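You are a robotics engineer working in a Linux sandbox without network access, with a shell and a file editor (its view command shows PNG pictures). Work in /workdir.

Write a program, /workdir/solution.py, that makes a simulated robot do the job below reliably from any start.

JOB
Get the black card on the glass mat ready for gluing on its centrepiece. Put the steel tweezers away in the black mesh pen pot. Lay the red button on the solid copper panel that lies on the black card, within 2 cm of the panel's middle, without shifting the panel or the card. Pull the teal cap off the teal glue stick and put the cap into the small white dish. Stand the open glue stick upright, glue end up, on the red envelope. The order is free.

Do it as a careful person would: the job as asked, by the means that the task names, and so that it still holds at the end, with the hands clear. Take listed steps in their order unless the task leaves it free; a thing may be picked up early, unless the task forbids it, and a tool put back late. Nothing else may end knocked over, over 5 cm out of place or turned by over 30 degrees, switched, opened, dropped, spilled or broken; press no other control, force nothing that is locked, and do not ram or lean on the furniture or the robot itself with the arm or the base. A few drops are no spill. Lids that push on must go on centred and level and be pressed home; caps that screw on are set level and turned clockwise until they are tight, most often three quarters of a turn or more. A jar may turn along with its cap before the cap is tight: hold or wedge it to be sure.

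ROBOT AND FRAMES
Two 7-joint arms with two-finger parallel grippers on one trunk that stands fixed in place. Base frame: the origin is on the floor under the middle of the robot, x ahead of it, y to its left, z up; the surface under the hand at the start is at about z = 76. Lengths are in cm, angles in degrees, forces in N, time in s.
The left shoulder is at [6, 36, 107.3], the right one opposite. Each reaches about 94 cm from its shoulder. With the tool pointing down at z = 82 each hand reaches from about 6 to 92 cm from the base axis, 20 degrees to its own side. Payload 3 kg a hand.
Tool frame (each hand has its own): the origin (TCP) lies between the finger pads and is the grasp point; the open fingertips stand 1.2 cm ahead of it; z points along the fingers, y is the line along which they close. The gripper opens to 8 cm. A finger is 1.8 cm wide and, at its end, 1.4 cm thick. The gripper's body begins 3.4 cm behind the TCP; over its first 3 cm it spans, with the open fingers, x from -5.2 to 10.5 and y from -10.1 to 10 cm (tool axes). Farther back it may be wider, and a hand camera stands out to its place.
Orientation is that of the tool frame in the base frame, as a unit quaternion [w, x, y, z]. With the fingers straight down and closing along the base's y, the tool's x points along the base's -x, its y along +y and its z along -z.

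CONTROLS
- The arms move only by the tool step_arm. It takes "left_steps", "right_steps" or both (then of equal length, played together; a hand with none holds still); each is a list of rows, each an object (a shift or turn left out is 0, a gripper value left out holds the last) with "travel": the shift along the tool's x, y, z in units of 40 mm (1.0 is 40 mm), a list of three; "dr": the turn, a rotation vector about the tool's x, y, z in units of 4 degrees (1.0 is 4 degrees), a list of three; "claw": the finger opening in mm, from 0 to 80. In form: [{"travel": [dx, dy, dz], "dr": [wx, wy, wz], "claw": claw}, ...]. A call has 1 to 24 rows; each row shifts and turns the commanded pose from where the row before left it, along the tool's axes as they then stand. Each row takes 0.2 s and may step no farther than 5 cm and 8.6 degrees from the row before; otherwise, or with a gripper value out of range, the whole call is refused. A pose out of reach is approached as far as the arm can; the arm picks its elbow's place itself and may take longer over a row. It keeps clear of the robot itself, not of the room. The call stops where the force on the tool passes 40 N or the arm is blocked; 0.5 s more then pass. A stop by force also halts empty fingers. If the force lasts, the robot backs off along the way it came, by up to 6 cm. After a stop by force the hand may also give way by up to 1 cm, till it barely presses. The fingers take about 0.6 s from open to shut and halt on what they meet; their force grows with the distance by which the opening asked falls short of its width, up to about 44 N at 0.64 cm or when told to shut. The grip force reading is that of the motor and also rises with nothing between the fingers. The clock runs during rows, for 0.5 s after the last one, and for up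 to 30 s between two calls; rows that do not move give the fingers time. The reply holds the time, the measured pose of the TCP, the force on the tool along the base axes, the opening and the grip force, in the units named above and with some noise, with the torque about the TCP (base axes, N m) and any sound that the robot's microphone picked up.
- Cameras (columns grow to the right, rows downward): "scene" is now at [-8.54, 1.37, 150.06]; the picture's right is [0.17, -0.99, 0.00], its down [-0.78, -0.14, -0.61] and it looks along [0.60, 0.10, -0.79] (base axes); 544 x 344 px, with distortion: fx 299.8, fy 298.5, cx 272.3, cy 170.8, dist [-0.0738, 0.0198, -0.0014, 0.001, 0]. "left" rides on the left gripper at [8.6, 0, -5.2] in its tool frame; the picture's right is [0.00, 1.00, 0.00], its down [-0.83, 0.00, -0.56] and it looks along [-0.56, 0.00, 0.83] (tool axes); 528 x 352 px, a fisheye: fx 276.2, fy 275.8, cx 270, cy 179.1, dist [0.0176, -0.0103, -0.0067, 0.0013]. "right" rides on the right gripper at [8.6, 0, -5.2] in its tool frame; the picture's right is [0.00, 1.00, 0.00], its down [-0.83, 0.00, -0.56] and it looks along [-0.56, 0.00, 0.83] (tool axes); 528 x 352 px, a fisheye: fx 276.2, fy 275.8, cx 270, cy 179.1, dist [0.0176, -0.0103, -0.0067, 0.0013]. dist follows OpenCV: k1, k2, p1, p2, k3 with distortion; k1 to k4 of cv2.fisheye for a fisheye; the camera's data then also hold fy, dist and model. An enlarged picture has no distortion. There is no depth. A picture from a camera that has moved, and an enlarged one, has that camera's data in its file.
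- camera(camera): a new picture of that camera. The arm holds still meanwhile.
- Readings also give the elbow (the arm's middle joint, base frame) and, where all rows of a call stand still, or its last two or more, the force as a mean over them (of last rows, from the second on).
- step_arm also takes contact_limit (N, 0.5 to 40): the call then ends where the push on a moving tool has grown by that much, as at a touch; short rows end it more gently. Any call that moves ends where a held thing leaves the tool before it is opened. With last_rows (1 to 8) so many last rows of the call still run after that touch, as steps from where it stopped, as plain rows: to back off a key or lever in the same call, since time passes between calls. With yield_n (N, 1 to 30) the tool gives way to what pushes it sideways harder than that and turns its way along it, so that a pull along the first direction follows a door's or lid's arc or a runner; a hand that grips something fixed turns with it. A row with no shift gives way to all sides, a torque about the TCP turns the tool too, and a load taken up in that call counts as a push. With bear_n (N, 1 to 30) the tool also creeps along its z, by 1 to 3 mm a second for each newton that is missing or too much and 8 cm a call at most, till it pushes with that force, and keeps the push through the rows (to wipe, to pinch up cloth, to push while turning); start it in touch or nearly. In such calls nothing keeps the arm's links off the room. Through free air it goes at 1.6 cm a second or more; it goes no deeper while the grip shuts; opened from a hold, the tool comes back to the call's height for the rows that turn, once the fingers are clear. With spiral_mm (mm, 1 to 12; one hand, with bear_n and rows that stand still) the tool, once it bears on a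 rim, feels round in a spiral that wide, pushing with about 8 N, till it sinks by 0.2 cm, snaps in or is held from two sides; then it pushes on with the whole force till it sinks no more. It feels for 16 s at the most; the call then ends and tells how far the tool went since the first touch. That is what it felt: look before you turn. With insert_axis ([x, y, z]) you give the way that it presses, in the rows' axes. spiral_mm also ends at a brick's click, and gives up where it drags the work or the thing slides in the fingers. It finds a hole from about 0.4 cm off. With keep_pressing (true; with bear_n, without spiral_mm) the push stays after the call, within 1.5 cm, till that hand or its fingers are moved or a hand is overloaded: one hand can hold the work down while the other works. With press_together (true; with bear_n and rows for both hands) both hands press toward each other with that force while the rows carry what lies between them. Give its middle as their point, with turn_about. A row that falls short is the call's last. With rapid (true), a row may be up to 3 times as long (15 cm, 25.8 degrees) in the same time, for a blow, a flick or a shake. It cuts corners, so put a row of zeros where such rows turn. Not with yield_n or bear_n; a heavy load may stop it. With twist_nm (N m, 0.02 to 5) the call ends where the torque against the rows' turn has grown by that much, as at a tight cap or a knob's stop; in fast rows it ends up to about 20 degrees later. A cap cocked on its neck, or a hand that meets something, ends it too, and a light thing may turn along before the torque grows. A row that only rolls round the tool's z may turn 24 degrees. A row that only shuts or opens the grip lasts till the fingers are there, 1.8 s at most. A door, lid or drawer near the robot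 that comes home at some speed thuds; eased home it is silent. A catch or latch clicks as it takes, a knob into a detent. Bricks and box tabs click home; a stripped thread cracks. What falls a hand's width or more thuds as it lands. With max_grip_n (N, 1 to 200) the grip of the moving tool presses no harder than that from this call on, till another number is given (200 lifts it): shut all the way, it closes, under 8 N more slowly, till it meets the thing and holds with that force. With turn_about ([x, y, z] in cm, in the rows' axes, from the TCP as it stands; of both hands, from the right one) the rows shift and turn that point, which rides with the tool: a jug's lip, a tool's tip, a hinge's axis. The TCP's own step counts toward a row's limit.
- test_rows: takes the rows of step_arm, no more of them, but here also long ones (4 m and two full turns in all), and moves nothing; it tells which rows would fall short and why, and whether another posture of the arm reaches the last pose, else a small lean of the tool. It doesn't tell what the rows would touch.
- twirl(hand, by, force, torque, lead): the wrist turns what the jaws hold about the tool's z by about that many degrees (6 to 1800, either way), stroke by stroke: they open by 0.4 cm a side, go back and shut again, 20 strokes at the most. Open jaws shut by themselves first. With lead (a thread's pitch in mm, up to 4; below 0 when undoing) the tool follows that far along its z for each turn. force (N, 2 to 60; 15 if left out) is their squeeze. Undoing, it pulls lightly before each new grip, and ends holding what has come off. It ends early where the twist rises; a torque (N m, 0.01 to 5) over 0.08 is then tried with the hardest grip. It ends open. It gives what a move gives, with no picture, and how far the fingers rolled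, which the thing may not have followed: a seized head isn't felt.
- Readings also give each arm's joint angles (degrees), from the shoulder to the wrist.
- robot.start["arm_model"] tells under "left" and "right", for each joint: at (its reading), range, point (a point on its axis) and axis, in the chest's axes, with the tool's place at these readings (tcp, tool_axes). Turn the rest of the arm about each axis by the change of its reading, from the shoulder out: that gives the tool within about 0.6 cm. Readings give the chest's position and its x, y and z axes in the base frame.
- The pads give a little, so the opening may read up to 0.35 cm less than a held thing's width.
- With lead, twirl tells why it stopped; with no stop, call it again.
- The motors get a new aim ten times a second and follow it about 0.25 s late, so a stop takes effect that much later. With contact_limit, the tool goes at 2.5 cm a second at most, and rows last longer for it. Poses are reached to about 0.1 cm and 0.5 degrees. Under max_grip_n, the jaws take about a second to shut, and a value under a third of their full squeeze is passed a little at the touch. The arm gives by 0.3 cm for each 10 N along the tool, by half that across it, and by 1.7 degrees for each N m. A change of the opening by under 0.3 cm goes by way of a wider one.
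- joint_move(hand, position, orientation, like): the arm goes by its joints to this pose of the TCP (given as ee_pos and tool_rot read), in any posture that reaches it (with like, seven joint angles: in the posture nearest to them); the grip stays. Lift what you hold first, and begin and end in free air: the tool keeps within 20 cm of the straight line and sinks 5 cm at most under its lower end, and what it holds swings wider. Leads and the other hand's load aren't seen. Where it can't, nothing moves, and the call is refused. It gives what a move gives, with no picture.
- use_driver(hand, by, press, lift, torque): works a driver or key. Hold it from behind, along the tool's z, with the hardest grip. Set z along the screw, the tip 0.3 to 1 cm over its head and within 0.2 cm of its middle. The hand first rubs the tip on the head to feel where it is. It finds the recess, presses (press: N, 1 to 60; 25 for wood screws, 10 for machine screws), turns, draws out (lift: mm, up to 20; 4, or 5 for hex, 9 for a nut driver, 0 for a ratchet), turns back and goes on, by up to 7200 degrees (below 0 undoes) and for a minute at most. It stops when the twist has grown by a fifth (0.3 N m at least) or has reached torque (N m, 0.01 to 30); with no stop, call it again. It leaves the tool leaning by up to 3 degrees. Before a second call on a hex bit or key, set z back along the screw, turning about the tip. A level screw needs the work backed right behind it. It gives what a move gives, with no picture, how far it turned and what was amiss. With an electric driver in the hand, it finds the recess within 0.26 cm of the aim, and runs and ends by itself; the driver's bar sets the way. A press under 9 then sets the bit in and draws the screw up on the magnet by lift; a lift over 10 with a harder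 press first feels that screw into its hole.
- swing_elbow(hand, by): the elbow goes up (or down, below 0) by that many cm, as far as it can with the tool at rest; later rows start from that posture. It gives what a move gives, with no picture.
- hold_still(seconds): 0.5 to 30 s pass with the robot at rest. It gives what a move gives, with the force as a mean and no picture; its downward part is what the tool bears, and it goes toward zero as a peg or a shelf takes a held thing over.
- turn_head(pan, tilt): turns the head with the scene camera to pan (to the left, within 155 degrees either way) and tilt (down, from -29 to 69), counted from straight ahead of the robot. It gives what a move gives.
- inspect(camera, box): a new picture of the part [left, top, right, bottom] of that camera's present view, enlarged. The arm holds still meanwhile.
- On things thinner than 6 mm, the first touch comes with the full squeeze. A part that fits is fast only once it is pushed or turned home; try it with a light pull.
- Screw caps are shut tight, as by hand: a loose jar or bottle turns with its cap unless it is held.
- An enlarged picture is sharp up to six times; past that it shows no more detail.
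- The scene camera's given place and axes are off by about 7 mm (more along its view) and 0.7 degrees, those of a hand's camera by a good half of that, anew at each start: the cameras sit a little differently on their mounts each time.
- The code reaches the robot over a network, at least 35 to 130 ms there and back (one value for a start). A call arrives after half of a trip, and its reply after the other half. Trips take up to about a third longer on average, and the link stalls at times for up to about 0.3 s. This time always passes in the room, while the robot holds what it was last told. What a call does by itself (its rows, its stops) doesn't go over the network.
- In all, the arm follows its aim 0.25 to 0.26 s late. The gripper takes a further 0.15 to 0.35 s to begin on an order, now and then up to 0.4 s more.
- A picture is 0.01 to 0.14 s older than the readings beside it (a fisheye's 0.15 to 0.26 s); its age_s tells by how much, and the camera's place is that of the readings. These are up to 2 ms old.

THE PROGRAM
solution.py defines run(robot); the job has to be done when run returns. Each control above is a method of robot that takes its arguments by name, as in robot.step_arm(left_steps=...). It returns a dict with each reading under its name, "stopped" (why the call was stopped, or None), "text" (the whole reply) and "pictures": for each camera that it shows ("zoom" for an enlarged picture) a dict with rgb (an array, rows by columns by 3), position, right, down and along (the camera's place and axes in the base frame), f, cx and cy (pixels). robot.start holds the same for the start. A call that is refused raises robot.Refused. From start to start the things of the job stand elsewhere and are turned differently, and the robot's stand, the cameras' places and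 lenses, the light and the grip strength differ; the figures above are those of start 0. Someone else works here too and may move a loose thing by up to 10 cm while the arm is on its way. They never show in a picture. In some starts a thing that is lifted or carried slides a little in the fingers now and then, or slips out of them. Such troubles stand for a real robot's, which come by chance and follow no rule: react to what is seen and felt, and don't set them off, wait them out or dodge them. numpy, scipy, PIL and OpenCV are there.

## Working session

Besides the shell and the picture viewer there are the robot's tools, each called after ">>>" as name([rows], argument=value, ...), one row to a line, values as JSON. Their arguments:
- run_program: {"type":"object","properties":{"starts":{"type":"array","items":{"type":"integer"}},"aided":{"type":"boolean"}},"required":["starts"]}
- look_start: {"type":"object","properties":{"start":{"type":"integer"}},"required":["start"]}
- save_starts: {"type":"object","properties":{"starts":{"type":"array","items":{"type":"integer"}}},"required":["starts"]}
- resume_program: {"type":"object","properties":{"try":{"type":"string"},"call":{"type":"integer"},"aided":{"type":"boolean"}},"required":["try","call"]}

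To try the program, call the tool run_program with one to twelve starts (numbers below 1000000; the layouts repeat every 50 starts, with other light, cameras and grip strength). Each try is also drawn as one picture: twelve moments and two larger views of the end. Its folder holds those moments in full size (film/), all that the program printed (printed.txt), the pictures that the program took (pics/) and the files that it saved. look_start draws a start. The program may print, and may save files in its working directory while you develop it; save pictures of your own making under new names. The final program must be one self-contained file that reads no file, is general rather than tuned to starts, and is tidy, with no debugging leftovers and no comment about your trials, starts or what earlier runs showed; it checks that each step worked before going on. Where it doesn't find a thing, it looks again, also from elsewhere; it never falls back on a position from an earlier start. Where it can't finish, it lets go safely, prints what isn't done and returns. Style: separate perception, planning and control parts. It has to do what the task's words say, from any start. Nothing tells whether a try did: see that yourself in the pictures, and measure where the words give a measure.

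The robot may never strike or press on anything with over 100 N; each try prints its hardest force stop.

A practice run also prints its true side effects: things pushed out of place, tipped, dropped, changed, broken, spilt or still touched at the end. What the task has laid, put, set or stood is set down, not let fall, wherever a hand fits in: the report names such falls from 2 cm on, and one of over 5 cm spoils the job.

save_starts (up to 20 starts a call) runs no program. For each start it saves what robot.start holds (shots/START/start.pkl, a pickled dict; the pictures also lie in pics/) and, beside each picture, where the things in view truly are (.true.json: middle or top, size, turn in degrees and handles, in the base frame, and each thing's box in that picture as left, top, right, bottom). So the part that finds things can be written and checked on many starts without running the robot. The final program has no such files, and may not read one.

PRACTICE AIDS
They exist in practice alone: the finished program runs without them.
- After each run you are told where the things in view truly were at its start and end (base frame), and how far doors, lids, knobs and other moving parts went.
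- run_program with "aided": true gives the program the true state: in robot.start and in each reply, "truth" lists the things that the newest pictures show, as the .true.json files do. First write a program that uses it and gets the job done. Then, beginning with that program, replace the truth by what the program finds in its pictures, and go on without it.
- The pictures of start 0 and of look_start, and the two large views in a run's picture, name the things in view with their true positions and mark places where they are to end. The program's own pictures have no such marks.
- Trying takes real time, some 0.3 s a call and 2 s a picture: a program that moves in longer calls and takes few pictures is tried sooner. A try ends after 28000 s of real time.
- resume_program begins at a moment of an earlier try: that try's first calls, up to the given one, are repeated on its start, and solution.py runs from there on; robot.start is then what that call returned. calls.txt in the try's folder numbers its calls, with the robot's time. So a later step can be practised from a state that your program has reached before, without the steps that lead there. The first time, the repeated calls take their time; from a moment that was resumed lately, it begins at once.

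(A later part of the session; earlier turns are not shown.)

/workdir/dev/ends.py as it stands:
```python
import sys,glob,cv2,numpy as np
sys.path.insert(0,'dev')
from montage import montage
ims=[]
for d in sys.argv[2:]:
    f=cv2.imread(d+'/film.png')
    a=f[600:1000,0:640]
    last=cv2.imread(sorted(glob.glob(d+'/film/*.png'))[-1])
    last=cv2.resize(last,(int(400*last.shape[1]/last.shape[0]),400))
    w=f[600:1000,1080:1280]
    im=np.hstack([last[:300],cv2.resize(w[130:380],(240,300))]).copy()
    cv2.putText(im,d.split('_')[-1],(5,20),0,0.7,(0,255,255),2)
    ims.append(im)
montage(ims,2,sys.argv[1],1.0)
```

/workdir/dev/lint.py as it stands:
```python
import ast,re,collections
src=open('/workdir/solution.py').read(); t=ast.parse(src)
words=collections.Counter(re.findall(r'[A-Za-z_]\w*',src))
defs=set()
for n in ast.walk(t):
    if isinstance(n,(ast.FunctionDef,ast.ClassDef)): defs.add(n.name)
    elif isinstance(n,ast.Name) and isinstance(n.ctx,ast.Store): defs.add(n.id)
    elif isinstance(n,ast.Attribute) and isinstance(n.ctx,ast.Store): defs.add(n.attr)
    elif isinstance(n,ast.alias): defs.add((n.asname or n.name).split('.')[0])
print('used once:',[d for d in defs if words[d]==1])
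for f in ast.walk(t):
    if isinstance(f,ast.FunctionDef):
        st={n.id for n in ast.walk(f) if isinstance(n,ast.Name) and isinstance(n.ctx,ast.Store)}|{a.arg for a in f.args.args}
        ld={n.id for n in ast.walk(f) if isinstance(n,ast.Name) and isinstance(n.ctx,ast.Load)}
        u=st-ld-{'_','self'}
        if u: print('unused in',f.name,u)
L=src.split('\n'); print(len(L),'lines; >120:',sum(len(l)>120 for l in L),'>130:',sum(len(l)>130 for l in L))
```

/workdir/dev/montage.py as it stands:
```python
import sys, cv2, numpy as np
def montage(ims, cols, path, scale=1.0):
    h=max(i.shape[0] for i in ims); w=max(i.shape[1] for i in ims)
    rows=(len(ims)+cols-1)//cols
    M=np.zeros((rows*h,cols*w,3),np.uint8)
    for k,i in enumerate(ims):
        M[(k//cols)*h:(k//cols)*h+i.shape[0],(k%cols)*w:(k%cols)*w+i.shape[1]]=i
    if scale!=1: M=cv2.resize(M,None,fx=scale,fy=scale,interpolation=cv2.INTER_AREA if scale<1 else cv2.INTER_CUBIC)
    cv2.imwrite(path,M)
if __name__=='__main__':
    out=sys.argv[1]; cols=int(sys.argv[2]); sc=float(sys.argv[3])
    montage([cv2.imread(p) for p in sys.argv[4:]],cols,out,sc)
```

>>> run_program(starts=[1700,1703,1706,1709,1712,1715,1718,1721,1724,1727])

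```text
start 1700: the program ran to its end; ended at 284 s after 143 calls; force stops 0; side effects: none; picture: runs/080_start1700/film.png
truly, at the start (base frame, cm): steel craft tweezers middle [76.6, -2.2, 76.8], turned -122.0 degrees; pen pot middle [27.4, -3.6, 80.9], turned 25.0 degrees; button middle [37.0, -6.4, 76.2], turned -4.0 degrees; copper spacer panel middle [58.7, 19.5, 76.6], turned -93.0 degrees; glue stick middle [45.0, -8.0, 80.3], turned -90.0 degrees; small dish middle [55.9, -5.7, 77.7], turned -97.0 degrees; red envelope middle [40.7, 32.1, 76.0], turned 83.0 degrees; glue stick cap middle [45.0, -8.0, 84.1], turned -90.0 degrees; yellow gel pen cap middle [30.8, -2.6, 86.8], turned 25.0 degrees; red gel pen cap middle [30.4, -1.6, 86.7], turned 26.0 degrees; clear glue cap middle [72.7, 31.1, 78.1], turned -90.0 degrees; black card panel middle [58.7, 19.7, 76.5], turned -94.0 degrees; yellow gel pen middle [28.3, -3.8, 82.3], turned 25.0 degrees; red gel pen middle [27.8, -2.8, 82.3], turned 26.0 degrees; glass craft mat middle [69.1, 19.7, 76.2], turned -90.0 degrees; white background panel middle [61.5, -20.0, 76.0], turned -92.0 degrees
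truly, at the end (base frame, cm): steel craft tweezers middle [29.9, -4.4, 82.2], turned -133.0 degrees; pen pot middle [27.4, -3.6, 80.9], turned 25.0 degrees; button middle [58.8, 19.4, 76.8], turned -63.0 degrees; copper spacer panel middle [58.7, 19.5, 76.6], turned -94.0 degrees; glue stick middle [40.8, 32.1, 80.4], turned -179.0 degrees; small dish middle [55.9, -5.7, 77.7], turned -97.0 degrees; red envelope middle [40.7, 32.1, 76.0], turned 83.0 degrees; craft glue bottle middle [42.7, -52.0, 77.5], turned -90.0 degrees; white insert paper middle [59.0, -55.5, 76.0]; cream card base middle [57.5, -35.5, 76.0], turned -88.0 degrees; sliding press bed middle [69.4, 70.0, 81.3], slid to 0.0 (shut 0.0, open 17.0)
truly, parts that move: sliding press bed slides from 0 (shut) to 170 (open) mm: 0 at the start, 0 to 0 on the way, 0 at the end; tweezer leg turns from 0 (shut) to 4 (open) degrees: -0 at the start, -0 to 0.1 on the way, -0 at the end
holding the button
set the button down
holding the tweezers
set the tweezers down
holding the stick
pulled the cap off
set the stick down
set the cap down
done: the button on the middle of the copper panel
done: the tweezers in the pen pot
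done: the open glue stick upright on the envelope
done: the cap in the dish

start 1703: the program ran to its end; ended at 300 s after 155 calls; force stops 0; side effects: none; picture: runs/080_start1703/film.png
truly, at the start (base frame, cm): steel craft tweezers middle [76.6, -12.2, 76.8], turned -122.0 degrees; pen pot middle [34.9, 5.2, 80.9], turned 147.0 degrees; button middle [39.2, -5.8, 76.2], turned -171.0 degrees; copper spacer panel middle [58.7, 9.5, 76.6], turned -93.0 degrees; glue stick middle [45.0, -18.0, 80.3], turned -90.0 degrees; small dish middle [61.1, -14.1, 77.7], turned -34.0 degrees; red envelope middle [38.7, 24.9, 76.0], turned 167.0 degrees; glue stick cap middle [45.0, -18.0, 84.1], turned -90.0 degrees; white background panel middle [61.5, -30.0, 76.0], turned -92.0 degrees; yellow gel pen cap middle [32.2, 7.6, 86.8], turned 147.0 degrees; red gel pen cap middle [31.6, 6.7, 86.7], turned 147.0 degrees; cream greeting label middle [70.5, -28.5, 76.0], turned -87.0 degrees; black card panel middle [58.7, 9.7, 76.5], turned -94.0 degrees; clear glue cap middle [72.7, 21.1, 78.1], turned -90.0 degrees; copper art deco frame middle [59.6, -0.4, 76.5], turned -95.0 degrees; yellow gel pen middle [34.6, 6.0, 82.3], turned 147.0 degrees
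truly, at the end (base frame, cm): steel craft tweezers middle [36.1, 3.9, 81.6], turned -139.0 degrees; pen pot middle [34.9, 5.2, 80.9], turned 147.0 degrees; button middle [58.6, 9.6, 76.8], turned 155.0 degrees; copper spacer panel middle [58.7, 9.5, 76.6], turned -93.0 degrees; glue stick middle [38.8, 25.4, 80.4], turned 167.0 degrees; small dish middle [61.1, -14.1, 77.7], turned -34.0 degrees; red envelope middle [38.7, 24.9, 76.0], turned 167.0 degrees; craft glue bottle middle [42.7, -62.0, 77.5], turned -90.0 degrees; cream card base middle [57.5, -45.5, 76.0], turned -88.0 degrees; white insert paper middle [59.0, -65.5, 76.0]; sliding press bed middle [69.4, 60.0, 81.3], slid to 0.0 (shut 0.0, open 17.0); ruler middle [51.5, 82.0, 76.1], turned -89.0 degrees; white background panel middle [61.5, -30.0, 76.0], turned -92.0 degrees; press crank middle [77.0, 56.8, 85.1], turned to 0.0 degrees (shut 0.0, open 360.0); kraft gift tag middle [70.5, -38.5, 76.0], turned -94.0 degrees
truly, parts that move: sliding press bed slides from 0 (shut) to 170 (open) mm: 0 at the start, 0 to 0 on the way, 0 at the end; press crank turns from 0 (shut) to 360 (open) degrees: 0 at the start, 0 to 0 on the way, 0 at the end; tweezer leg turns from 0 (shut) to 4 (open) degrees: -0 at the start, -0 to 0.1 on the way, -0 at the end
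holding the button
set the button down
holding the tweezers
set the tweezers down
holding the stick
set the stick down
setback: the stick slid in the fingers
holding the stick
pulled the cap off
set the stick down
set the cap down
done: the button on the middle of the copper panel
done: the tweezers in the pen pot
done: the open glue stick upright on the envelope
done: the cap in the dish

start 1706: the program ran to its end; ended at 485 s after 240 calls; force stops 0; side effects: none; picture: runs/080_start1706/film.png
truly, at the start (base frame, cm): steel craft tweezers middle [76.6, -7.1, 76.8], turned -122.0 degrees; pen pot middle [33.8, -8.7, 80.9], turned -49.0 degrees; button middle [46.4, 27.5, 76.2], turned 148.0 degrees; copper spacer panel middle [58.7, 14.5, 76.6], turned -93.0 degrees; glue stick middle [45.0, -13.0, 80.3], turned -90.0 degrees; small dish middle [55.0, -7.2, 77.7], turned 89.0 degrees; red envelope middle [30.2, 23.6, 76.0], turned -80.0 degrees; red gel pen cap middle [36.5, -11.0, 86.7], turned -49.0 degrees; yellow gel pen cap middle [35.7, -11.7, 86.8], turned -49.0 degrees; glue stick cap middle [45.0, -13.0, 84.1], turned -90.0 degrees; red gel pen middle [34.7, -8.9, 82.3], turned -49.0 degrees; yellow gel pen middle [33.9, -9.6, 82.3], turned -49.0 degrees; long lamp head middle [75.3, 45.2, 133.6], turned to 0.0 degrees (shut -60.0, open 60.0); short lamp head middle [70.8, -22.5, 133.6], turned to 0.0 degrees (shut -60.0, open 60.0); clear glue cap middle [72.7, 26.1, 78.1], turned -90.0 degrees; black card panel middle [58.7, 14.7, 76.5], turned -94.0 degrees
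truly, at the end (base frame, cm): steel craft tweezers middle [33.5, -11.0, 82.0], turned 150.0 degrees; pen pot middle [33.8, -8.7, 80.9], turned -49.0 degrees; button middle [58.8, 14.5, 76.8], turned 118.0 degrees; copper spacer panel middle [58.7, 14.5, 76.6], turned -93.0 degrees; glue stick middle [30.3, 23.9, 80.4], turned 128.0 degrees; small dish middle [55.0, -7.2, 77.7], turned 89.0 degrees; red envelope middle [30.2, 23.6, 76.0], turned -81.0 degrees; craft glue bottle middle [42.7, -57.0, 77.5], turned -90.0 degrees; white insert paper middle [59.0, -60.5, 76.0]; cream card base middle [57.5, -40.5, 76.0], turned -88.0 degrees; sliding press bed middle [69.4, 65.0, 81.3], slid to 0.0 (shut 0.0, open 17.0); ruler middle [51.5, 87.0, 76.1], turned -89.0 degrees; yellow gel pen cap middle [35.8, -11.7, 86.7], turned -49.0 degrees; press crank middle [77.0, 61.8, 85.1], turned to 0.0 degrees (shut 0.0, open 360.0); red gel pen cap middle [36.6, -11.0, 86.7], turned -49.0 degrees
truly, parts that move: long lamp head turns from -60 (shut) to 60 (open) degrees: 0 at the start, 0 to 0 on the way, 0 at the end; short lamp head turns from -60 (shut) to 60 (open) degrees: 0 at the start, 0 to 0 on the way, 0 at the end; sliding press bed slides from 0 (shut) to 170 (open) mm: 0 at the start, 0 to 0 on the way, 0 at the end; press crank turns from 0 (shut) to 360 (open) degrees: 0 at the start, 0 to 0 on the way, 0 at the end; tweezer leg turns from 0 (shut) to 4 (open) degrees: -0 at the start, -0 to 0.1 on the way, -0 at the end
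holding the button
set the button down
holding the tweezers
set the tweezers down
setback: the stick slipped out of the fingers
setback: the right arm was stopped (stopped (right hand): the held thing left the tool; the commanded pose is now the measured one)
setback: the stick slipped out of the fingers
holding the stick
pulled the cap off
set the stick down
setback: the cap slipped out of the fingers
holding the cap
set the cap down
done: the button on the middle of the copper panel
done: the tweezers in the pen pot
done: the open glue stick upright on the envelope
done: the cap in the dish

start 1709: the program ran to its end; ended at 287 s after 146 calls; force stops 0; side effects: none; picture: runs/080_start1709/film.png
truly, at the start (base frame, cm): steel craft tweezers middle [71.6, -7.2, 76.8], turned -122.0 degrees; pen pot middle [29.5, -13.5, 80.9], turned 22.0 degrees; button middle [42.0, 16.5, 76.2], turned 93.0 degrees; copper spacer panel middle [53.7, 14.5, 76.6], turned -93.0 degrees; glue stick middle [40.0, -13.0, 80.3], turned -90.0 degrees; small dish middle [51.4, -8.3, 77.7], turned 143.0 degrees; red envelope middle [28.3, 25.8, 76.0], turned 59.0 degrees; glue stick cap middle [40.0, -13.0, 84.1], turned -90.0 degrees; yellow gel pen cap middle [33.0, -12.6, 86.8], turned 22.0 degrees; red gel pen cap middle [32.6, -11.6, 86.7], turned 23.0 degrees; clear glue cap middle [67.7, 26.1, 78.1], turned -90.0 degrees; short lamp head middle [65.8, -22.5, 133.6], turned to 0.0 degrees (shut -60.0, open 60.0); yellow gel pen middle [30.4, -13.7, 82.3], turned 22.0 degrees; red gel pen middle [30.0, -12.7, 82.3], turned 23.0 degrees; black card panel middle [53.7, 14.7, 76.5], turned -94.0 degrees; glass craft mat middle [64.1, 14.7, 76.2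], turned -90.0 degrees
truly, at the end (base frame, cm): steel craft tweezers middle [27.7, -13.5, 81.6], turned 91.0 degrees; pen pot middle [29.5, -13.5, 80.9], turned 23.0 degrees; button middle [53.6, 14.4, 76.8], turned 83.0 degrees; copper spacer panel middle [53.7, 14.5, 76.6], turned -93.0 degrees; glue stick middle [28.5, 25.7, 80.4], turned 135.0 degrees; small dish middle [51.4, -8.3, 77.7], turned 143.0 degrees; red envelope middle [28.3, 25.8, 76.0], turned 59.0 degrees; craft glue bottle middle [37.7, -57.0, 77.5], turned -90.0 degrees; white insert paper middle [54.0, -60.5, 76.0]; cream card base middle [52.5, -40.5, 76.0], turned -88.0 degrees; sliding press bed middle [64.4, 65.0, 81.3], slid to 0.0 (shut 0.0, open 17.0); press crank middle [72.0, 61.8, 85.1], turned to 0.0 degrees (shut 0.0, open 360.0); lid middle [73.0, -57.0, 81.5], turned -90.0 degrees; ruler middle [46.5, 87.0, 76.1], turned -89.0 degrees; white background panel middle [56.5, -25.0, 76.0], turned -92.0 degrees; gold beads jar middle [73.0, -57.0, 78.9], turned -90.0 degrees
truly, parts that move: short lamp head turns from -60 (shut) to 60 (open) degrees: 0 at the start, 0 to 0 on the way, 0 at the end; sliding press bed slides from 0 (shut) to 170 (open) mm: 0 at the start, 0 to 0 on the way, 0 at the end; press crank turns from 0 (shut) to 360 (open) degrees: 0 at the start, 0 to 0 on the way, 0 at the end; tweezer leg turns from 0 (shut) to 4 (open) degrees: -0 at the start, -0 to 0.1 on the way, -0 at the end
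holding the button
set the button down
holding the tweezers
set the tweezers down
holding the stick
pulled the cap off
set the stick down
set the cap down
done: the button on the middle of the copper panel
done: the tweezers in the pen pot
done: the open glue stick upright on the envelope
done: the cap in the dish

start 1712: the program ran to its end; ended at 290 s after 155 calls; force stops 0; side effects: none; picture: runs/080_start1712/film.png
truly, at the start (base frame, cm): steel craft tweezers middle [71.6, -12.1, 76.8], turned -122.0 degrees; pen pot middle [22.0, 1.0, 80.9], turned 75.0 degrees; button middle [22.5, 8.7, 76.2], turned 98.0 degrees; copper spacer panel middle [53.7, 9.5, 76.6], turned -93.0 degrees; glue stick middle [40.0, -18.0, 80.3], turned -90.0 degrees; small dish middle [55.2, -12.8, 77.7], turned -55.0 degrees; red envelope middle [36.9, 18.7, 76.0], turned -96.0 degrees; glue stick cap middle [40.0, -18.0, 84.1], turned -90.0 degrees; white background panel middle [56.5, -30.0, 76.0], turned -92.0 degrees; black card panel middle [53.7, 9.7, 76.5], turned -94.0 degrees; yellow gel pen cap middle [23.4, 4.3, 86.8], turned 75.0 degrees; clear glue cap middle [67.7, 21.1, 78.1], turned -90.0 degrees; red gel pen cap middle [22.4, 4.6, 86.7], turned 75.0 degrees; cream greeting label middle [65.5, -28.5, 76.0], turned -87.0 degrees; glass craft mat middle [64.1, 9.7, 76.2], turned -90.0 degrees; cream card base middle [52.5, -45.5, 76.0], turned -88.0 degrees
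truly, at the end (base frame, cm): steel craft tweezers middle [24.6, 0.4, 82.4], turned -164.0 degrees; pen pot middle [22.0, 1.0, 80.9], turned 75.0 degrees; button middle [53.2, 9.5, 76.8], turned -17.0 degrees; copper spacer panel middle [53.7, 9.5, 76.6], turned -93.0 degrees; glue stick middle [37.0, 19.1, 80.4], turned 105.0 degrees; small dish middle [55.2, -12.8, 77.7], turned -55.0 degrees; red envelope middle [36.9, 18.7, 76.0], turned -96.0 degrees; craft glue bottle middle [37.7, -62.0, 77.5], turned -90.0 degrees; cream card base middle [52.5, -45.5, 76.0], turned -88.0 degrees; white insert paper middle [54.0, -65.5, 76.0]; sliding press bed middle [64.4, 60.0, 81.3], slid to 0.0 (shut 0.0, open 17.0); ruler middle [46.5, 82.0, 76.1], turned -89.0 degrees; press crank middle [72.0, 56.8, 85.1], turned to 0.0 degrees (shut 0.0, open 360.0); white background panel middle [56.5, -30.0, 76.0], turned -92.0 degrees; red mounting card middle [60.0, 76.5, 76.0], turned -96.0 degrees; kraft gift tag middle [65.5, -38.5, 76.0], turned -94.0 degrees
truly, parts that move: sliding press bed slides from 0 (shut) to 170 (open) mm: 0 at the start, 0 to 0 on the way, 0 at the end; press crank turns from 0 (shut) to 360 (open) degrees: 0 at the start, 0 to 0 on the way, 0 at the end; tweezer leg turns from 0 (shut) to 4 (open) degrees: -0 at the start, -0 to 0.1 on the way, -0 at the end
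holding the button
set the button down
holding the tweezers
things have changed on the way to the pot; planning anew
set the tweezers down
holding the stick
pulled the cap off
set the stick down
set the cap down
done: the button on the middle of the copper panel
done: the tweezers in the pen pot
done: the open glue stick upright on the envelope
done: the cap in the dish

start 1715: the program ran to its end; ended at 278 s after 141 calls; force stops 0; side effects: none; picture: runs/080_start1715/film.png
truly, at the start (base frame, cm): steel craft tweezers middle [71.6, -12.2, 76.8], turned -122.0 degrees; pen pot middle [34.3, -8.4, 80.9], turned -154.0 degrees; button middle [38.7, 30.3, 76.2], turned -8.0 degrees; copper spacer panel middle [53.7, 9.5, 76.6], turned -93.0 degrees; glue stick middle [40.0, -18.0, 80.3], turned -90.0 degrees; small dish middle [49.8, -12.4, 77.7], turned 0.0 degrees; red envelope middle [25.8, 15.9, 76.0], turned -136.0 degrees; glue stick cap middle [40.0, -18.0, 84.1], turned -90.0 degrees; white background panel middle [56.5, -30.0, 76.0], turned -92.0 degrees; red gel pen cap middle [31.3, -10.4, 86.7], turned -154.0 degrees; cream greeting label middle [65.5, -28.5, 76.0], turned -87.0 degrees; yellow gel pen cap middle [30.9, -9.5, 86.8], turned -154.0 degrees; tweezer leg middle [71.8, -11.8, 77.1], turned to -0.0 degrees (shut 0.0, open 4.0); red gel pen middle [33.9, -9.2, 82.3], turned -154.0 degrees; red ink pad lid middle [75.0, -29.0, 77.4], turned -90.0 degrees; yellow gel pen middle [33.4, -8.2, 82.3], turned -154.0 degrees
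truly, at the end (base frame, cm): steel craft tweezers middle [36.8, -9.8, 82.4], turned 153.0 degrees; pen pot middle [34.3, -8.4, 80.9], turned -154.0 degrees; button middle [53.6, 9.4, 76.8], turned -52.0 degrees; copper spacer panel middle [53.7, 9.5, 76.6], turned -94.0 degrees; glue stick middle [25.8, 16.1, 80.4], turned -166.0 degrees; small dish middle [49.8, -12.4, 77.7], turned 0.0 degrees; red envelope middle [25.8, 15.9, 76.0], turned -136.0 degrees; craft glue bottle middle [37.7, -62.0, 77.5], turned -90.0 degrees; cream card base middle [52.5, -45.5, 76.0], turned -88.0 degrees; white insert paper middle [54.0, -65.5, 76.0]; sliding press bed middle [64.4, 60.0, 81.3], slid to 0.0 (shut 0.0, open 17.0); ruler middle [46.5, 82.0, 76.1], turned -89.0 degrees; press crank middle [72.0, 56.8, 85.1], turned to 0.0 degrees (shut 0.0, open 360.0); white background panel middle [56.5, -30.0, 76.0], turned -92.0 degrees; red mounting card middle [60.0, 76.5, 76.0], turned -96.0 degrees; kraft gift tag middle [65.5, -38.5, 76.0], turned -94.0 degrees
truly, parts that move: tweezer leg turns from 0 (shut) to 4 (open) degrees: -0 at the start, -0 to -0 on the way, -0 at the end; sliding press bed slides from 0 (shut) to 170 (open) mm: 0 at the start, 0 to 0 on the way, 0 at the end; press crank turns from 0 (shut) to 360 (open) degrees: 0 at the start, 0 to 0 on the way, 0 at the end
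holding the button
set the button down
holding the tweezers
set the tweezers down
holding the stick
pulled the cap off
set the stick down
set the cap down
done: the button on the middle of the copper panel
done: the tweezers in the pen pot
done: the open glue stick upright on the envelope
done: the cap in the dish

start 1718: the program ran to its end; ended at 282 s after 144 calls; force stops 0; side effects: none; picture: runs/080_start1718/film.png
truly, at the start (base frame, cm): steel craft tweezers middle [71.6, -7.2, 76.8], turned -122.0 degrees; pen pot middle [28.7, -21.8, 80.9], turned 52.0 degrees; button middle [19.8, 23.3, 76.2], turned 145.0 degrees; copper spacer panel middle [53.7, 14.5, 76.6], turned -93.0 degrees; glue stick middle [40.0, -13.0, 80.3], turned -90.0 degrees; small dish middle [56.4, -10.2, 77.7], turned -97.0 degrees; red envelope middle [26.6, 13.9, 76.0], turned -14.0 degrees; glue stick cap middle [40.0, -13.0, 84.1], turned -90.0 degrees; yellow gel pen cap middle [31.3, -19.3, 86.8], turned 52.0 degrees; red gel pen cap middle [30.5, -18.7, 86.7], turned 52.0 degrees; clear glue cap middle [67.7, 26.1, 78.1], turned -90.0 degrees; white background panel middle [56.5, -25.0, 76.0], turned -92.0 degrees; yellow gel pen middle [29.6, -21.6, 82.3], turned 52.0 degrees; red gel pen middle [28.7, -20.9, 82.3], turned 52.0 degrees; glass craft mat middle [64.1, 14.7, 76.2], turned -90.0 degrees; black card panel middle [53.7, 14.7, 76.5], turned -94.0 degrees
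truly, at the end (base frame, cm): steel craft tweezers middle [27.8, -20.2, 82.4], turned 120.0 degrees; pen pot middle [28.7, -21.8, 80.9], turned 52.0 degrees; button middle [53.7, 14.5, 76.8], turned 84.0 degrees; copper spacer panel middle [53.7, 14.5, 76.6], turned -93.0 degrees; glue stick middle [26.8, 13.5, 80.4], turned 41.0 degrees; small dish middle [56.4, -10.2, 77.7], turned -97.0 degrees; red envelope middle [26.6, 13.9, 76.0], turned -15.0 degrees; craft glue bottle middle [37.7, -57.0, 77.5], turned -90.0 degrees; white insert paper middle [54.0, -60.5, 76.0]; cream card base middle [52.5, -40.5, 76.0], turned -88.0 degrees; sliding press bed middle [64.4, 65.0, 81.3], slid to 0.0 (shut 0.0, open 17.0); yellow gel pen cap middle [31.3, -19.3, 86.7], turned 52.0 degrees; yellow gel pen middle [29.6, -21.6, 82.2], turned 52.0 degrees; red gel pen cap middle [30.5, -18.7, 86.7], turned 52.0 degrees; red gel pen middle [28.7, -20.9, 82.2], turned 52.0 degrees; tweezer leg middle [28.0, -20.0, 82.8], turned to -0.0 degrees (shut 0.0, open 4.0)
truly, parts that move: sliding press bed slides from 0 (shut) to 170 (open) mm: 0 at the start, 0 to 0 on the way, 0 at the end; press crank turns from 0 (shut) to 360 (open) degrees: 0 at the start, 0 to 0 on the way, 0 at the end; tweezer leg turns from 0 (shut) to 4 (open) degrees: -0 at the start, -0 to 0.2 on the way, -0 at the end
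holding the button
set the button down
holding the tweezers
set the tweezers down
holding the stick
pulled the cap off
set the stick down
set the cap down
done: the button on the middle of the copper panel
done: the tweezers in the pen pot
done: the open glue stick upright on the envelope
done: the cap in the dish

start 1721: the program ran to its end; ended at 307 s after 155 calls; force stops 0; side effects: none; picture: runs/080_start1721/film.png
truly, at the start (base frame, cm): steel craft tweezers middle [71.6, -12.2, 76.8], turned -122.0 degrees; pen pot middle [38.8, 12.5, 80.9], turned 73.0 degrees; button middle [40.5, 29.5, 76.2], turned -174.0 degrees; copper spacer panel middle [53.7, 9.5, 76.6], turned -93.0 degrees; glue stick middle [40.0, -18.0, 80.3], turned -90.0 degrees; small dish middle [51.3, -14.8, 77.7], turned 71.0 degrees; red envelope middle [27.2, -2.8, 76.0], turned -151.0 degrees; yellow gel pen cap middle [40.4, 15.7, 86.8], turned 73.0 degrees; red gel pen cap middle [39.4, 16.1, 86.7], turned 73.0 degrees; glue stick cap middle [40.0, -18.0, 84.1], turned -90.0 degrees; white background panel middle [56.5, -30.0, 76.0], turned -92.0 degrees; cream greeting label middle [65.5, -28.5, 76.0], turned -87.0 degrees; clear glue cap middle [67.7, 21.1, 78.1], turned -90.0 degrees; yellow gel pen middle [39.5, 13.0, 82.3], turned 73.0 degrees; long lamp head middle [70.3, 40.1, 133.6], turned to 0.0 degrees (shut -60.0, open 60.0); red gel pen middle [38.5, 13.3, 82.3], turned 73.0 degrees
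truly, at the end (base frame, cm): steel craft tweezers middle [39.0, 10.8, 81.6], turned 6.0 degrees; pen pot middle [38.8, 12.5, 80.9], turned 73.0 degrees; button middle [53.5, 9.3, 76.8], turned -174.0 degrees; copper spacer panel middle [53.7, 9.5, 76.6], turned -93.0 degrees; glue stick middle [27.2, -3.1, 80.4], turned -45.0 degrees; small dish middle [51.3, -14.8, 77.7], turned 71.0 degrees; red envelope middle [27.2, -2.8, 76.0], turned -151.0 degrees; craft glue bottle middle [37.7, -62.0, 77.5], turned -90.0 degrees; cream card base middle [52.5, -45.5, 76.0], turned -88.0 degrees; white insert paper middle [54.0, -65.5, 76.0]; sliding press bed middle [64.4, 60.0, 81.3], slid to 0.0 (shut 0.0, open 17.0); ruler middle [46.5, 82.0, 76.1], turned -89.0 degrees; press crank middle [72.0, 56.8, 85.1], turned to 0.0 degrees (shut 0.0, open 360.0); white background panel middle [56.5, -30.0, 76.0], turned -92.0 degrees; red gel pen cap middle [39.4, 16.1, 86.7], turned 73.0 degrees; yellow gel pen cap middle [40.3, 15.8, 86.8], turned 70.0 degrees
truly, parts that move: long lamp head turns from -60 (shut) to 60 (open) degrees: 0 at the start, 0 to 0 on the way, 0 at the end; sliding press bed slides from 0 (shut) to 170 (open) mm: 0 at the start, 0 to 0 on the way, 0 at the end; press crank turns from 0 (shut) to 360 (open) degrees: 0 at the start, 0 to 0 on the way, 0 at the end; tweezer leg turns from 0 (shut) to 4 (open) degrees: -0 at the start, -0 to 0.1 on the way, -0 at the end
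things have changed on the way to the button; planning anew
things have changed on the way to the button; planning anew
holding the button
set the button down
holding the tweezers
set the tweezers down
holding the stick
pulled the cap off
set the stick down
set the cap down
done: the button on the middle of the copper panel
done: the tweezers in the pen pot
done: the open glue stick upright on the envelope
done: the cap in the dish

start 1724: the program ran to its end; ended at 275 s after 147 calls; force stops 0; side effects: none; picture: runs/080_start1724/film.png
truly, at the start (base frame, cm): steel craft tweezers middle [71.6, -2.2, 76.8], turned -122.0 degrees; pen pot middle [40.6, -17.3, 80.9], turned -129.0 degrees; button middle [29.7, 18.6, 76.2], turned -51.0 degrees; copper spacer panel middle [53.7, 19.5, 76.6], turned -93.0 degrees; glue stick middle [40.0, -8.0, 80.3], turned -90.0 degrees; small dish middle [57.3, -5.0, 77.7], turned 96.0 degrees; red envelope middle [35.6, 30.5, 76.0], turned -116.0 degrees; red gel pen cap middle [38.8, -20.4, 86.7], turned -129.0 degrees; yellow gel pen cap middle [38.0, -19.8, 86.8], turned -129.0 degrees; glue stick cap middle [40.0, -8.0, 84.1], turned -90.0 degrees; red gel pen middle [40.6, -18.2, 82.3], turned -129.0 degrees; yellow gel pen middle [39.7, -17.5, 82.3], turned -129.0 degrees; black card panel middle [53.7, 19.7, 76.5], turned -94.0 degrees; clear glue cap middle [67.7, 31.1, 78.1], turned -90.0 degrees; glass craft mat middle [64.1, 19.7, 76.2], turned -90.0 degrees; copper art deco frame middle [54.6, 9.6, 76.5], turned -95.0 degrees
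truly, at the end (base frame, cm): steel craft tweezers middle [41.5, -18.4, 81.5], turned 38.0 degrees; pen pot middle [40.6, -17.3, 80.9], turned -129.0 degrees; button middle [53.5, 19.5, 76.8], turned -111.0 degrees; copper spacer panel middle [53.7, 19.5, 76.6], turned -93.0 degrees; glue stick middle [35.9, 30.8, 80.4], turned 60.0 degrees; small dish middle [57.3, -5.0, 77.7], turned 96.0 degrees; red envelope middle [35.6, 30.5, 76.0], turned -116.0 degrees; craft glue bottle middle [37.7, -52.0, 77.5], turned -90.0 degrees; white insert paper middle [54.0, -55.5, 76.0]; cream card base middle [52.5, -35.5, 76.0], turned -88.0 degrees; red gel pen cap middle [38.5, -20.3, 86.6], turned -137.0 degrees; yellow gel pen cap middle [37.8, -19.6, 86.7], turned -120.0 degrees; sliding press bed middle [64.4, 70.0, 81.3], slid to 0.0 (shut 0.0, open 17.0); tweezer leg middle [41.1, -18.4, 81.8], turned to -0.0 degrees (shut 0.0, open 4.0); press crank middle [72.0, 66.8, 85.1], turned to 0.0 degrees (shut 0.0, open 360.0); red gel pen middle [40.4, -18.0, 82.2], turned -137.0 degrees
truly, parts that move: sliding press bed slides from 0 (shut) to 170 (open) mm: 0 at the start, 0 to 0 on the way, 0 at the end; press crank turns from 0 (shut) to 360 (open) degrees: 0 at the start, 0 to 0 on the way, 0 at the end; tweezer leg turns from 0 (shut) to 4 (open) degrees: -0 at the start, -0 to 0.2 on the way, -0 at the end
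holding the button
set the button down
holding the tweezers
set the tweezers down
holding the stick
pulled the cap off
set the stick down
set the cap down
done: the button on the middle of the copper panel
done: the tweezers in the pen pot
done: the open glue stick upright on the envelope
done: the cap in the dish

start 1727: the program ran to its end; ended at 277 s after 145 calls; force stops 0; side effects: none; picture: runs/080_start1727/film.png
truly, at the start (base frame, cm): steel craft tweezers middle [71.6, -17.1, 76.8], turned -122.0 degrees; pen pot middle [27.3, -7.9, 80.9], turned -62.0 degrees; button middle [35.9, -0.6, 76.2], turned 173.0 degrees; copper spacer panel middle [53.7, 4.5, 76.6], turned -93.0 degrees; glue stick middle [40.0, -23.0, 80.3], turned -90.0 degrees; small dish middle [50.4, -18.7, 77.7], turned 169.0 degrees; red envelope middle [27.9, 21.1, 76.0], turned 82.0 degrees; glue stick cap middle [40.0, -23.0, 84.1], turned -90.0 degrees; red gel pen cap middle [29.5, -10.8, 86.7], turned -62.0 degrees; yellow gel pen cap middle [28.5, -11.3, 86.8], turned -62.0 degrees; white background panel middle [56.5, -35.0, 76.0], turned -92.0 degrees; red gel pen middle [28.1, -8.3, 82.3], turned -62.0 degrees; yellow gel pen middle [27.2, -8.8, 82.3], turned -62.0 degrees; cream greeting label middle [65.5, -33.5, 76.0], turned -87.0 degrees; copper art deco frame middle [54.6, -5.4, 76.5], turned -95.0 degrees; clear glue cap middle [67.7, 16.1, 78.1], turned -90.0 degrees
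truly, at the end (base frame, cm): steel craft tweezers middle [26.3, -9.1, 81.5], turned 139.0 degrees; pen pot middle [27.3, -7.9, 80.9], turned -62.0 degrees; button middle [53.4, 4.4, 76.8], turned 129.0 degrees; copper spacer panel middle [53.7, 4.5, 76.6], turned -93.0 degrees; glue stick middle [28.0, 21.3, 80.4], turned 90.0 degrees; small dish middle [50.4, -18.7, 77.7], turned 169.0 degrees; red envelope middle [27.9, 21.1, 76.0], turned 82.0 degrees; craft glue bottle middle [37.7, -67.0, 77.5], turned -90.0 degrees; cream card base middle [52.5, -50.5, 76.0], turned -88.0 degrees; sliding press bed middle [64.4, 55.0, 81.3], slid to 0.0 (shut 0.0, open 17.0); white insert paper middle [54.0, -70.5, 76.0]; ruler middle [46.5, 77.0, 76.1], turned -89.0 degrees; white background panel middle [56.5, -35.0, 76.0], turned -92.0 degrees; red mounting card middle [60.0, 71.5, 76.0], turned -96.0 degrees; press crank middle [72.0, 51.8, 85.1], turned to 0.0 degrees (shut 0.0, open 360.0); kraft gift tag middle [65.5, -43.5, 76.0], turned -94.0 degrees
truly, parts that move: sliding press bed slides from 0 (shut) to 170 (open) mm: 0 at the start, 0 to 0 on the way, 0 at the end; press crank turns from 0 (shut) to 360 (open) degrees: 0 at the start, 0 to 0 on the way, 0 at the end; tweezer leg turns from 0 (shut) to 4 (open) degrees: -0 at the start, -0 to 0.1 on the way, -0 at the end
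holding the button
set the button down
holding the tweezers
set the tweezers down
holding the stick
pulled the cap off
set the stick down
set the cap down
done: the button on the middle of the copper panel
done: the tweezers in the pen pot
done: the open glue stick upright on the envelope
done: the cap in the dish
```

```bash
cd /workdir && python3 dev/ends.py /tmp/ends.png runs/080_* && cmp solution.py solution_final_1715.py && cmp solution.py runs/080_start1727/solution.py && echo same && python3 dev/lint.py; grep -n -E "open\(['\"]|pickle|truth|imwrite|np\.load|sleep" solution.py; sed -n 1,30p solution.py
```

```text
same
used once: []
2187 lines; >120: 0 >130: 0
852:        time.sleep(0.3)  # a picture is older than the readings beside it
"""Gets a card ready for gluing: button on the copper panel, tweezers in the pen pot,
glue stick opened and stood on the envelope, its cap in the dish.

The parts, in order: the things and their measures, perception (pictures to poses),
planning (poses to collision-free motions), control (motions to robot calls), and the job.
Lengths are in cm, angles in degrees, forces in N; a pose is a 4 x 4 matrix in the base frame.
"""
import copy
import itertools
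import time
from dataclasses import dataclass, field, replace
from functools import cached_property, partial

import cv2
import numpy as np
from scipy.optimize import least_squares
from scipy.spatial.transform import Rotation

# ======================================================================================
# The things and their measures
# ======================================================================================

DESK = 76.0
MAT = DESK + 0.5
DESK_EDGE = 46.2                        # from the mat's middle to the desk's near edge
WORK_AREA = (12.0, 104.0, -46.0, 54.0)  # x from, x to, y from, y to

BUTTON_RADIUS, BUTTON_HEIGHT = 1.06, 0.38
TWEEZERS_LENGTH, TWEEZERS_HEIGHT = 12.0, 0.55
STICK_RADIUS, STICK_SHOULDER, STICK_LENGTH, GLUE_RADIUS = 1.22, 6.4, 8.7, 0.92
```

View /tmp/ends.png

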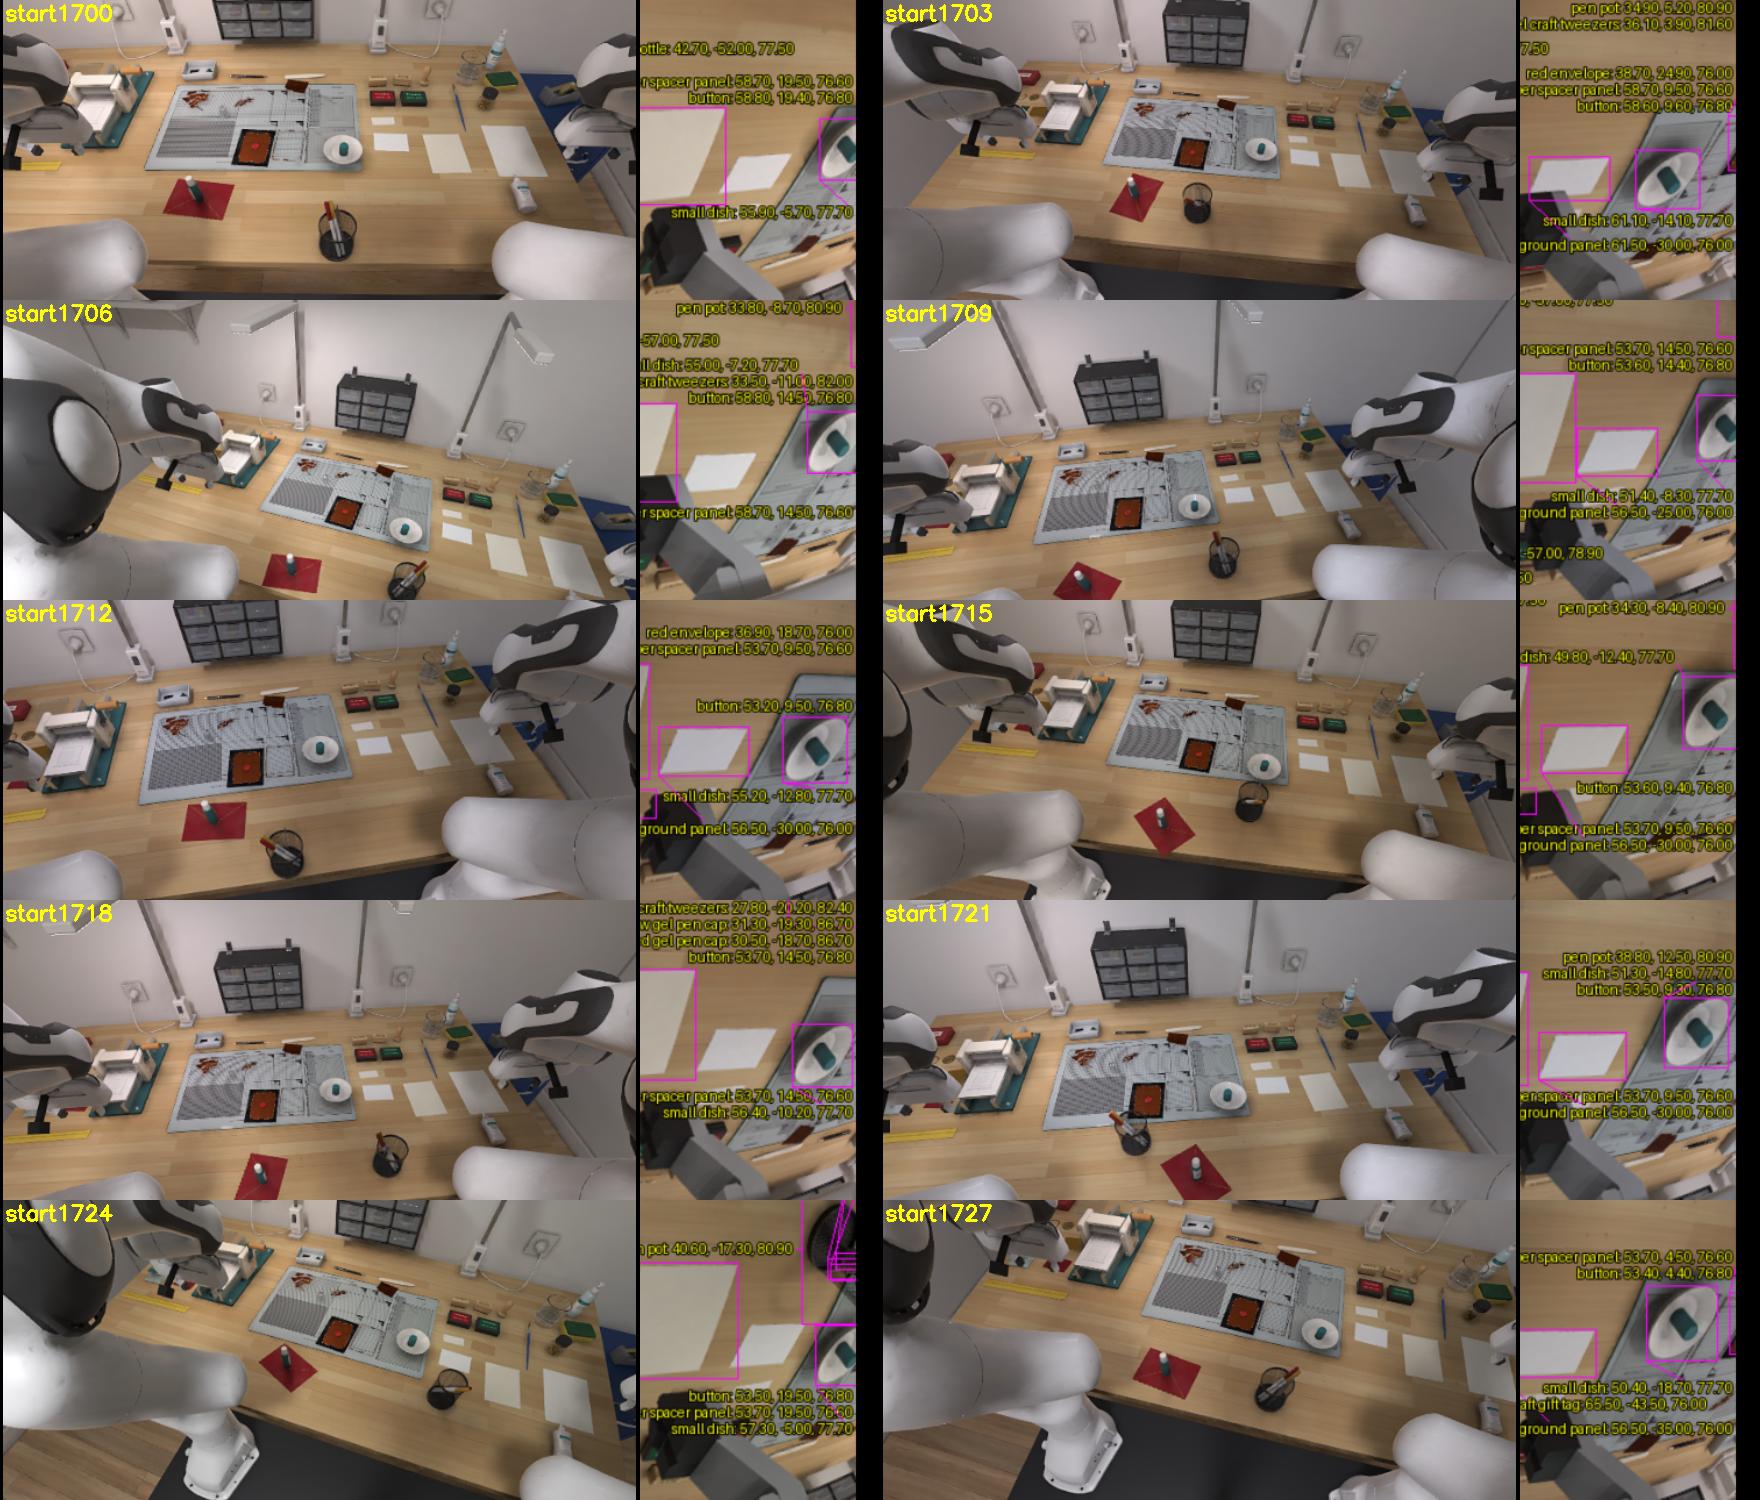

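View /workdir/runs/080_start1706/film.png

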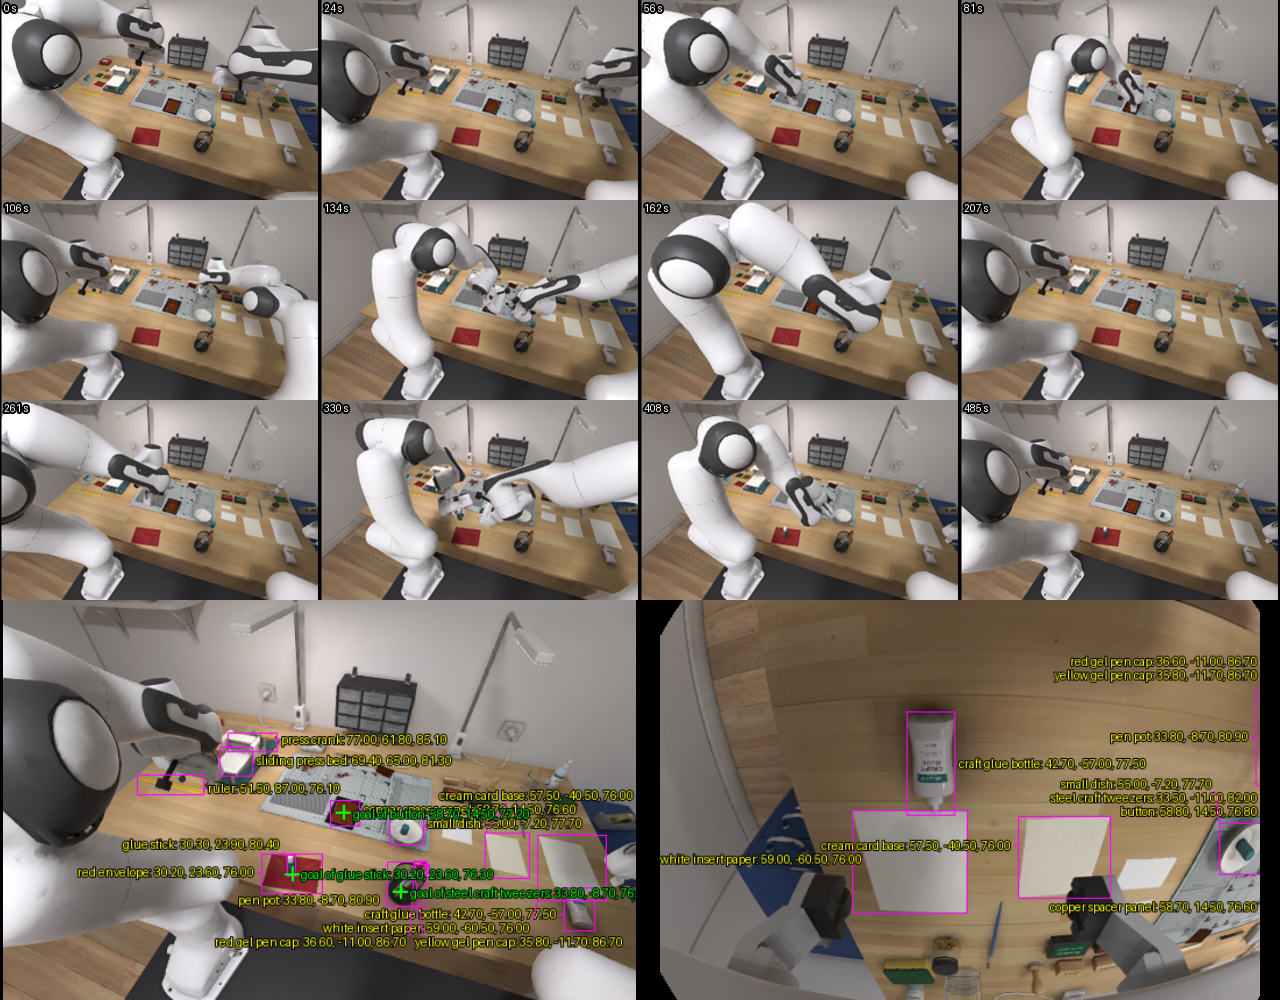

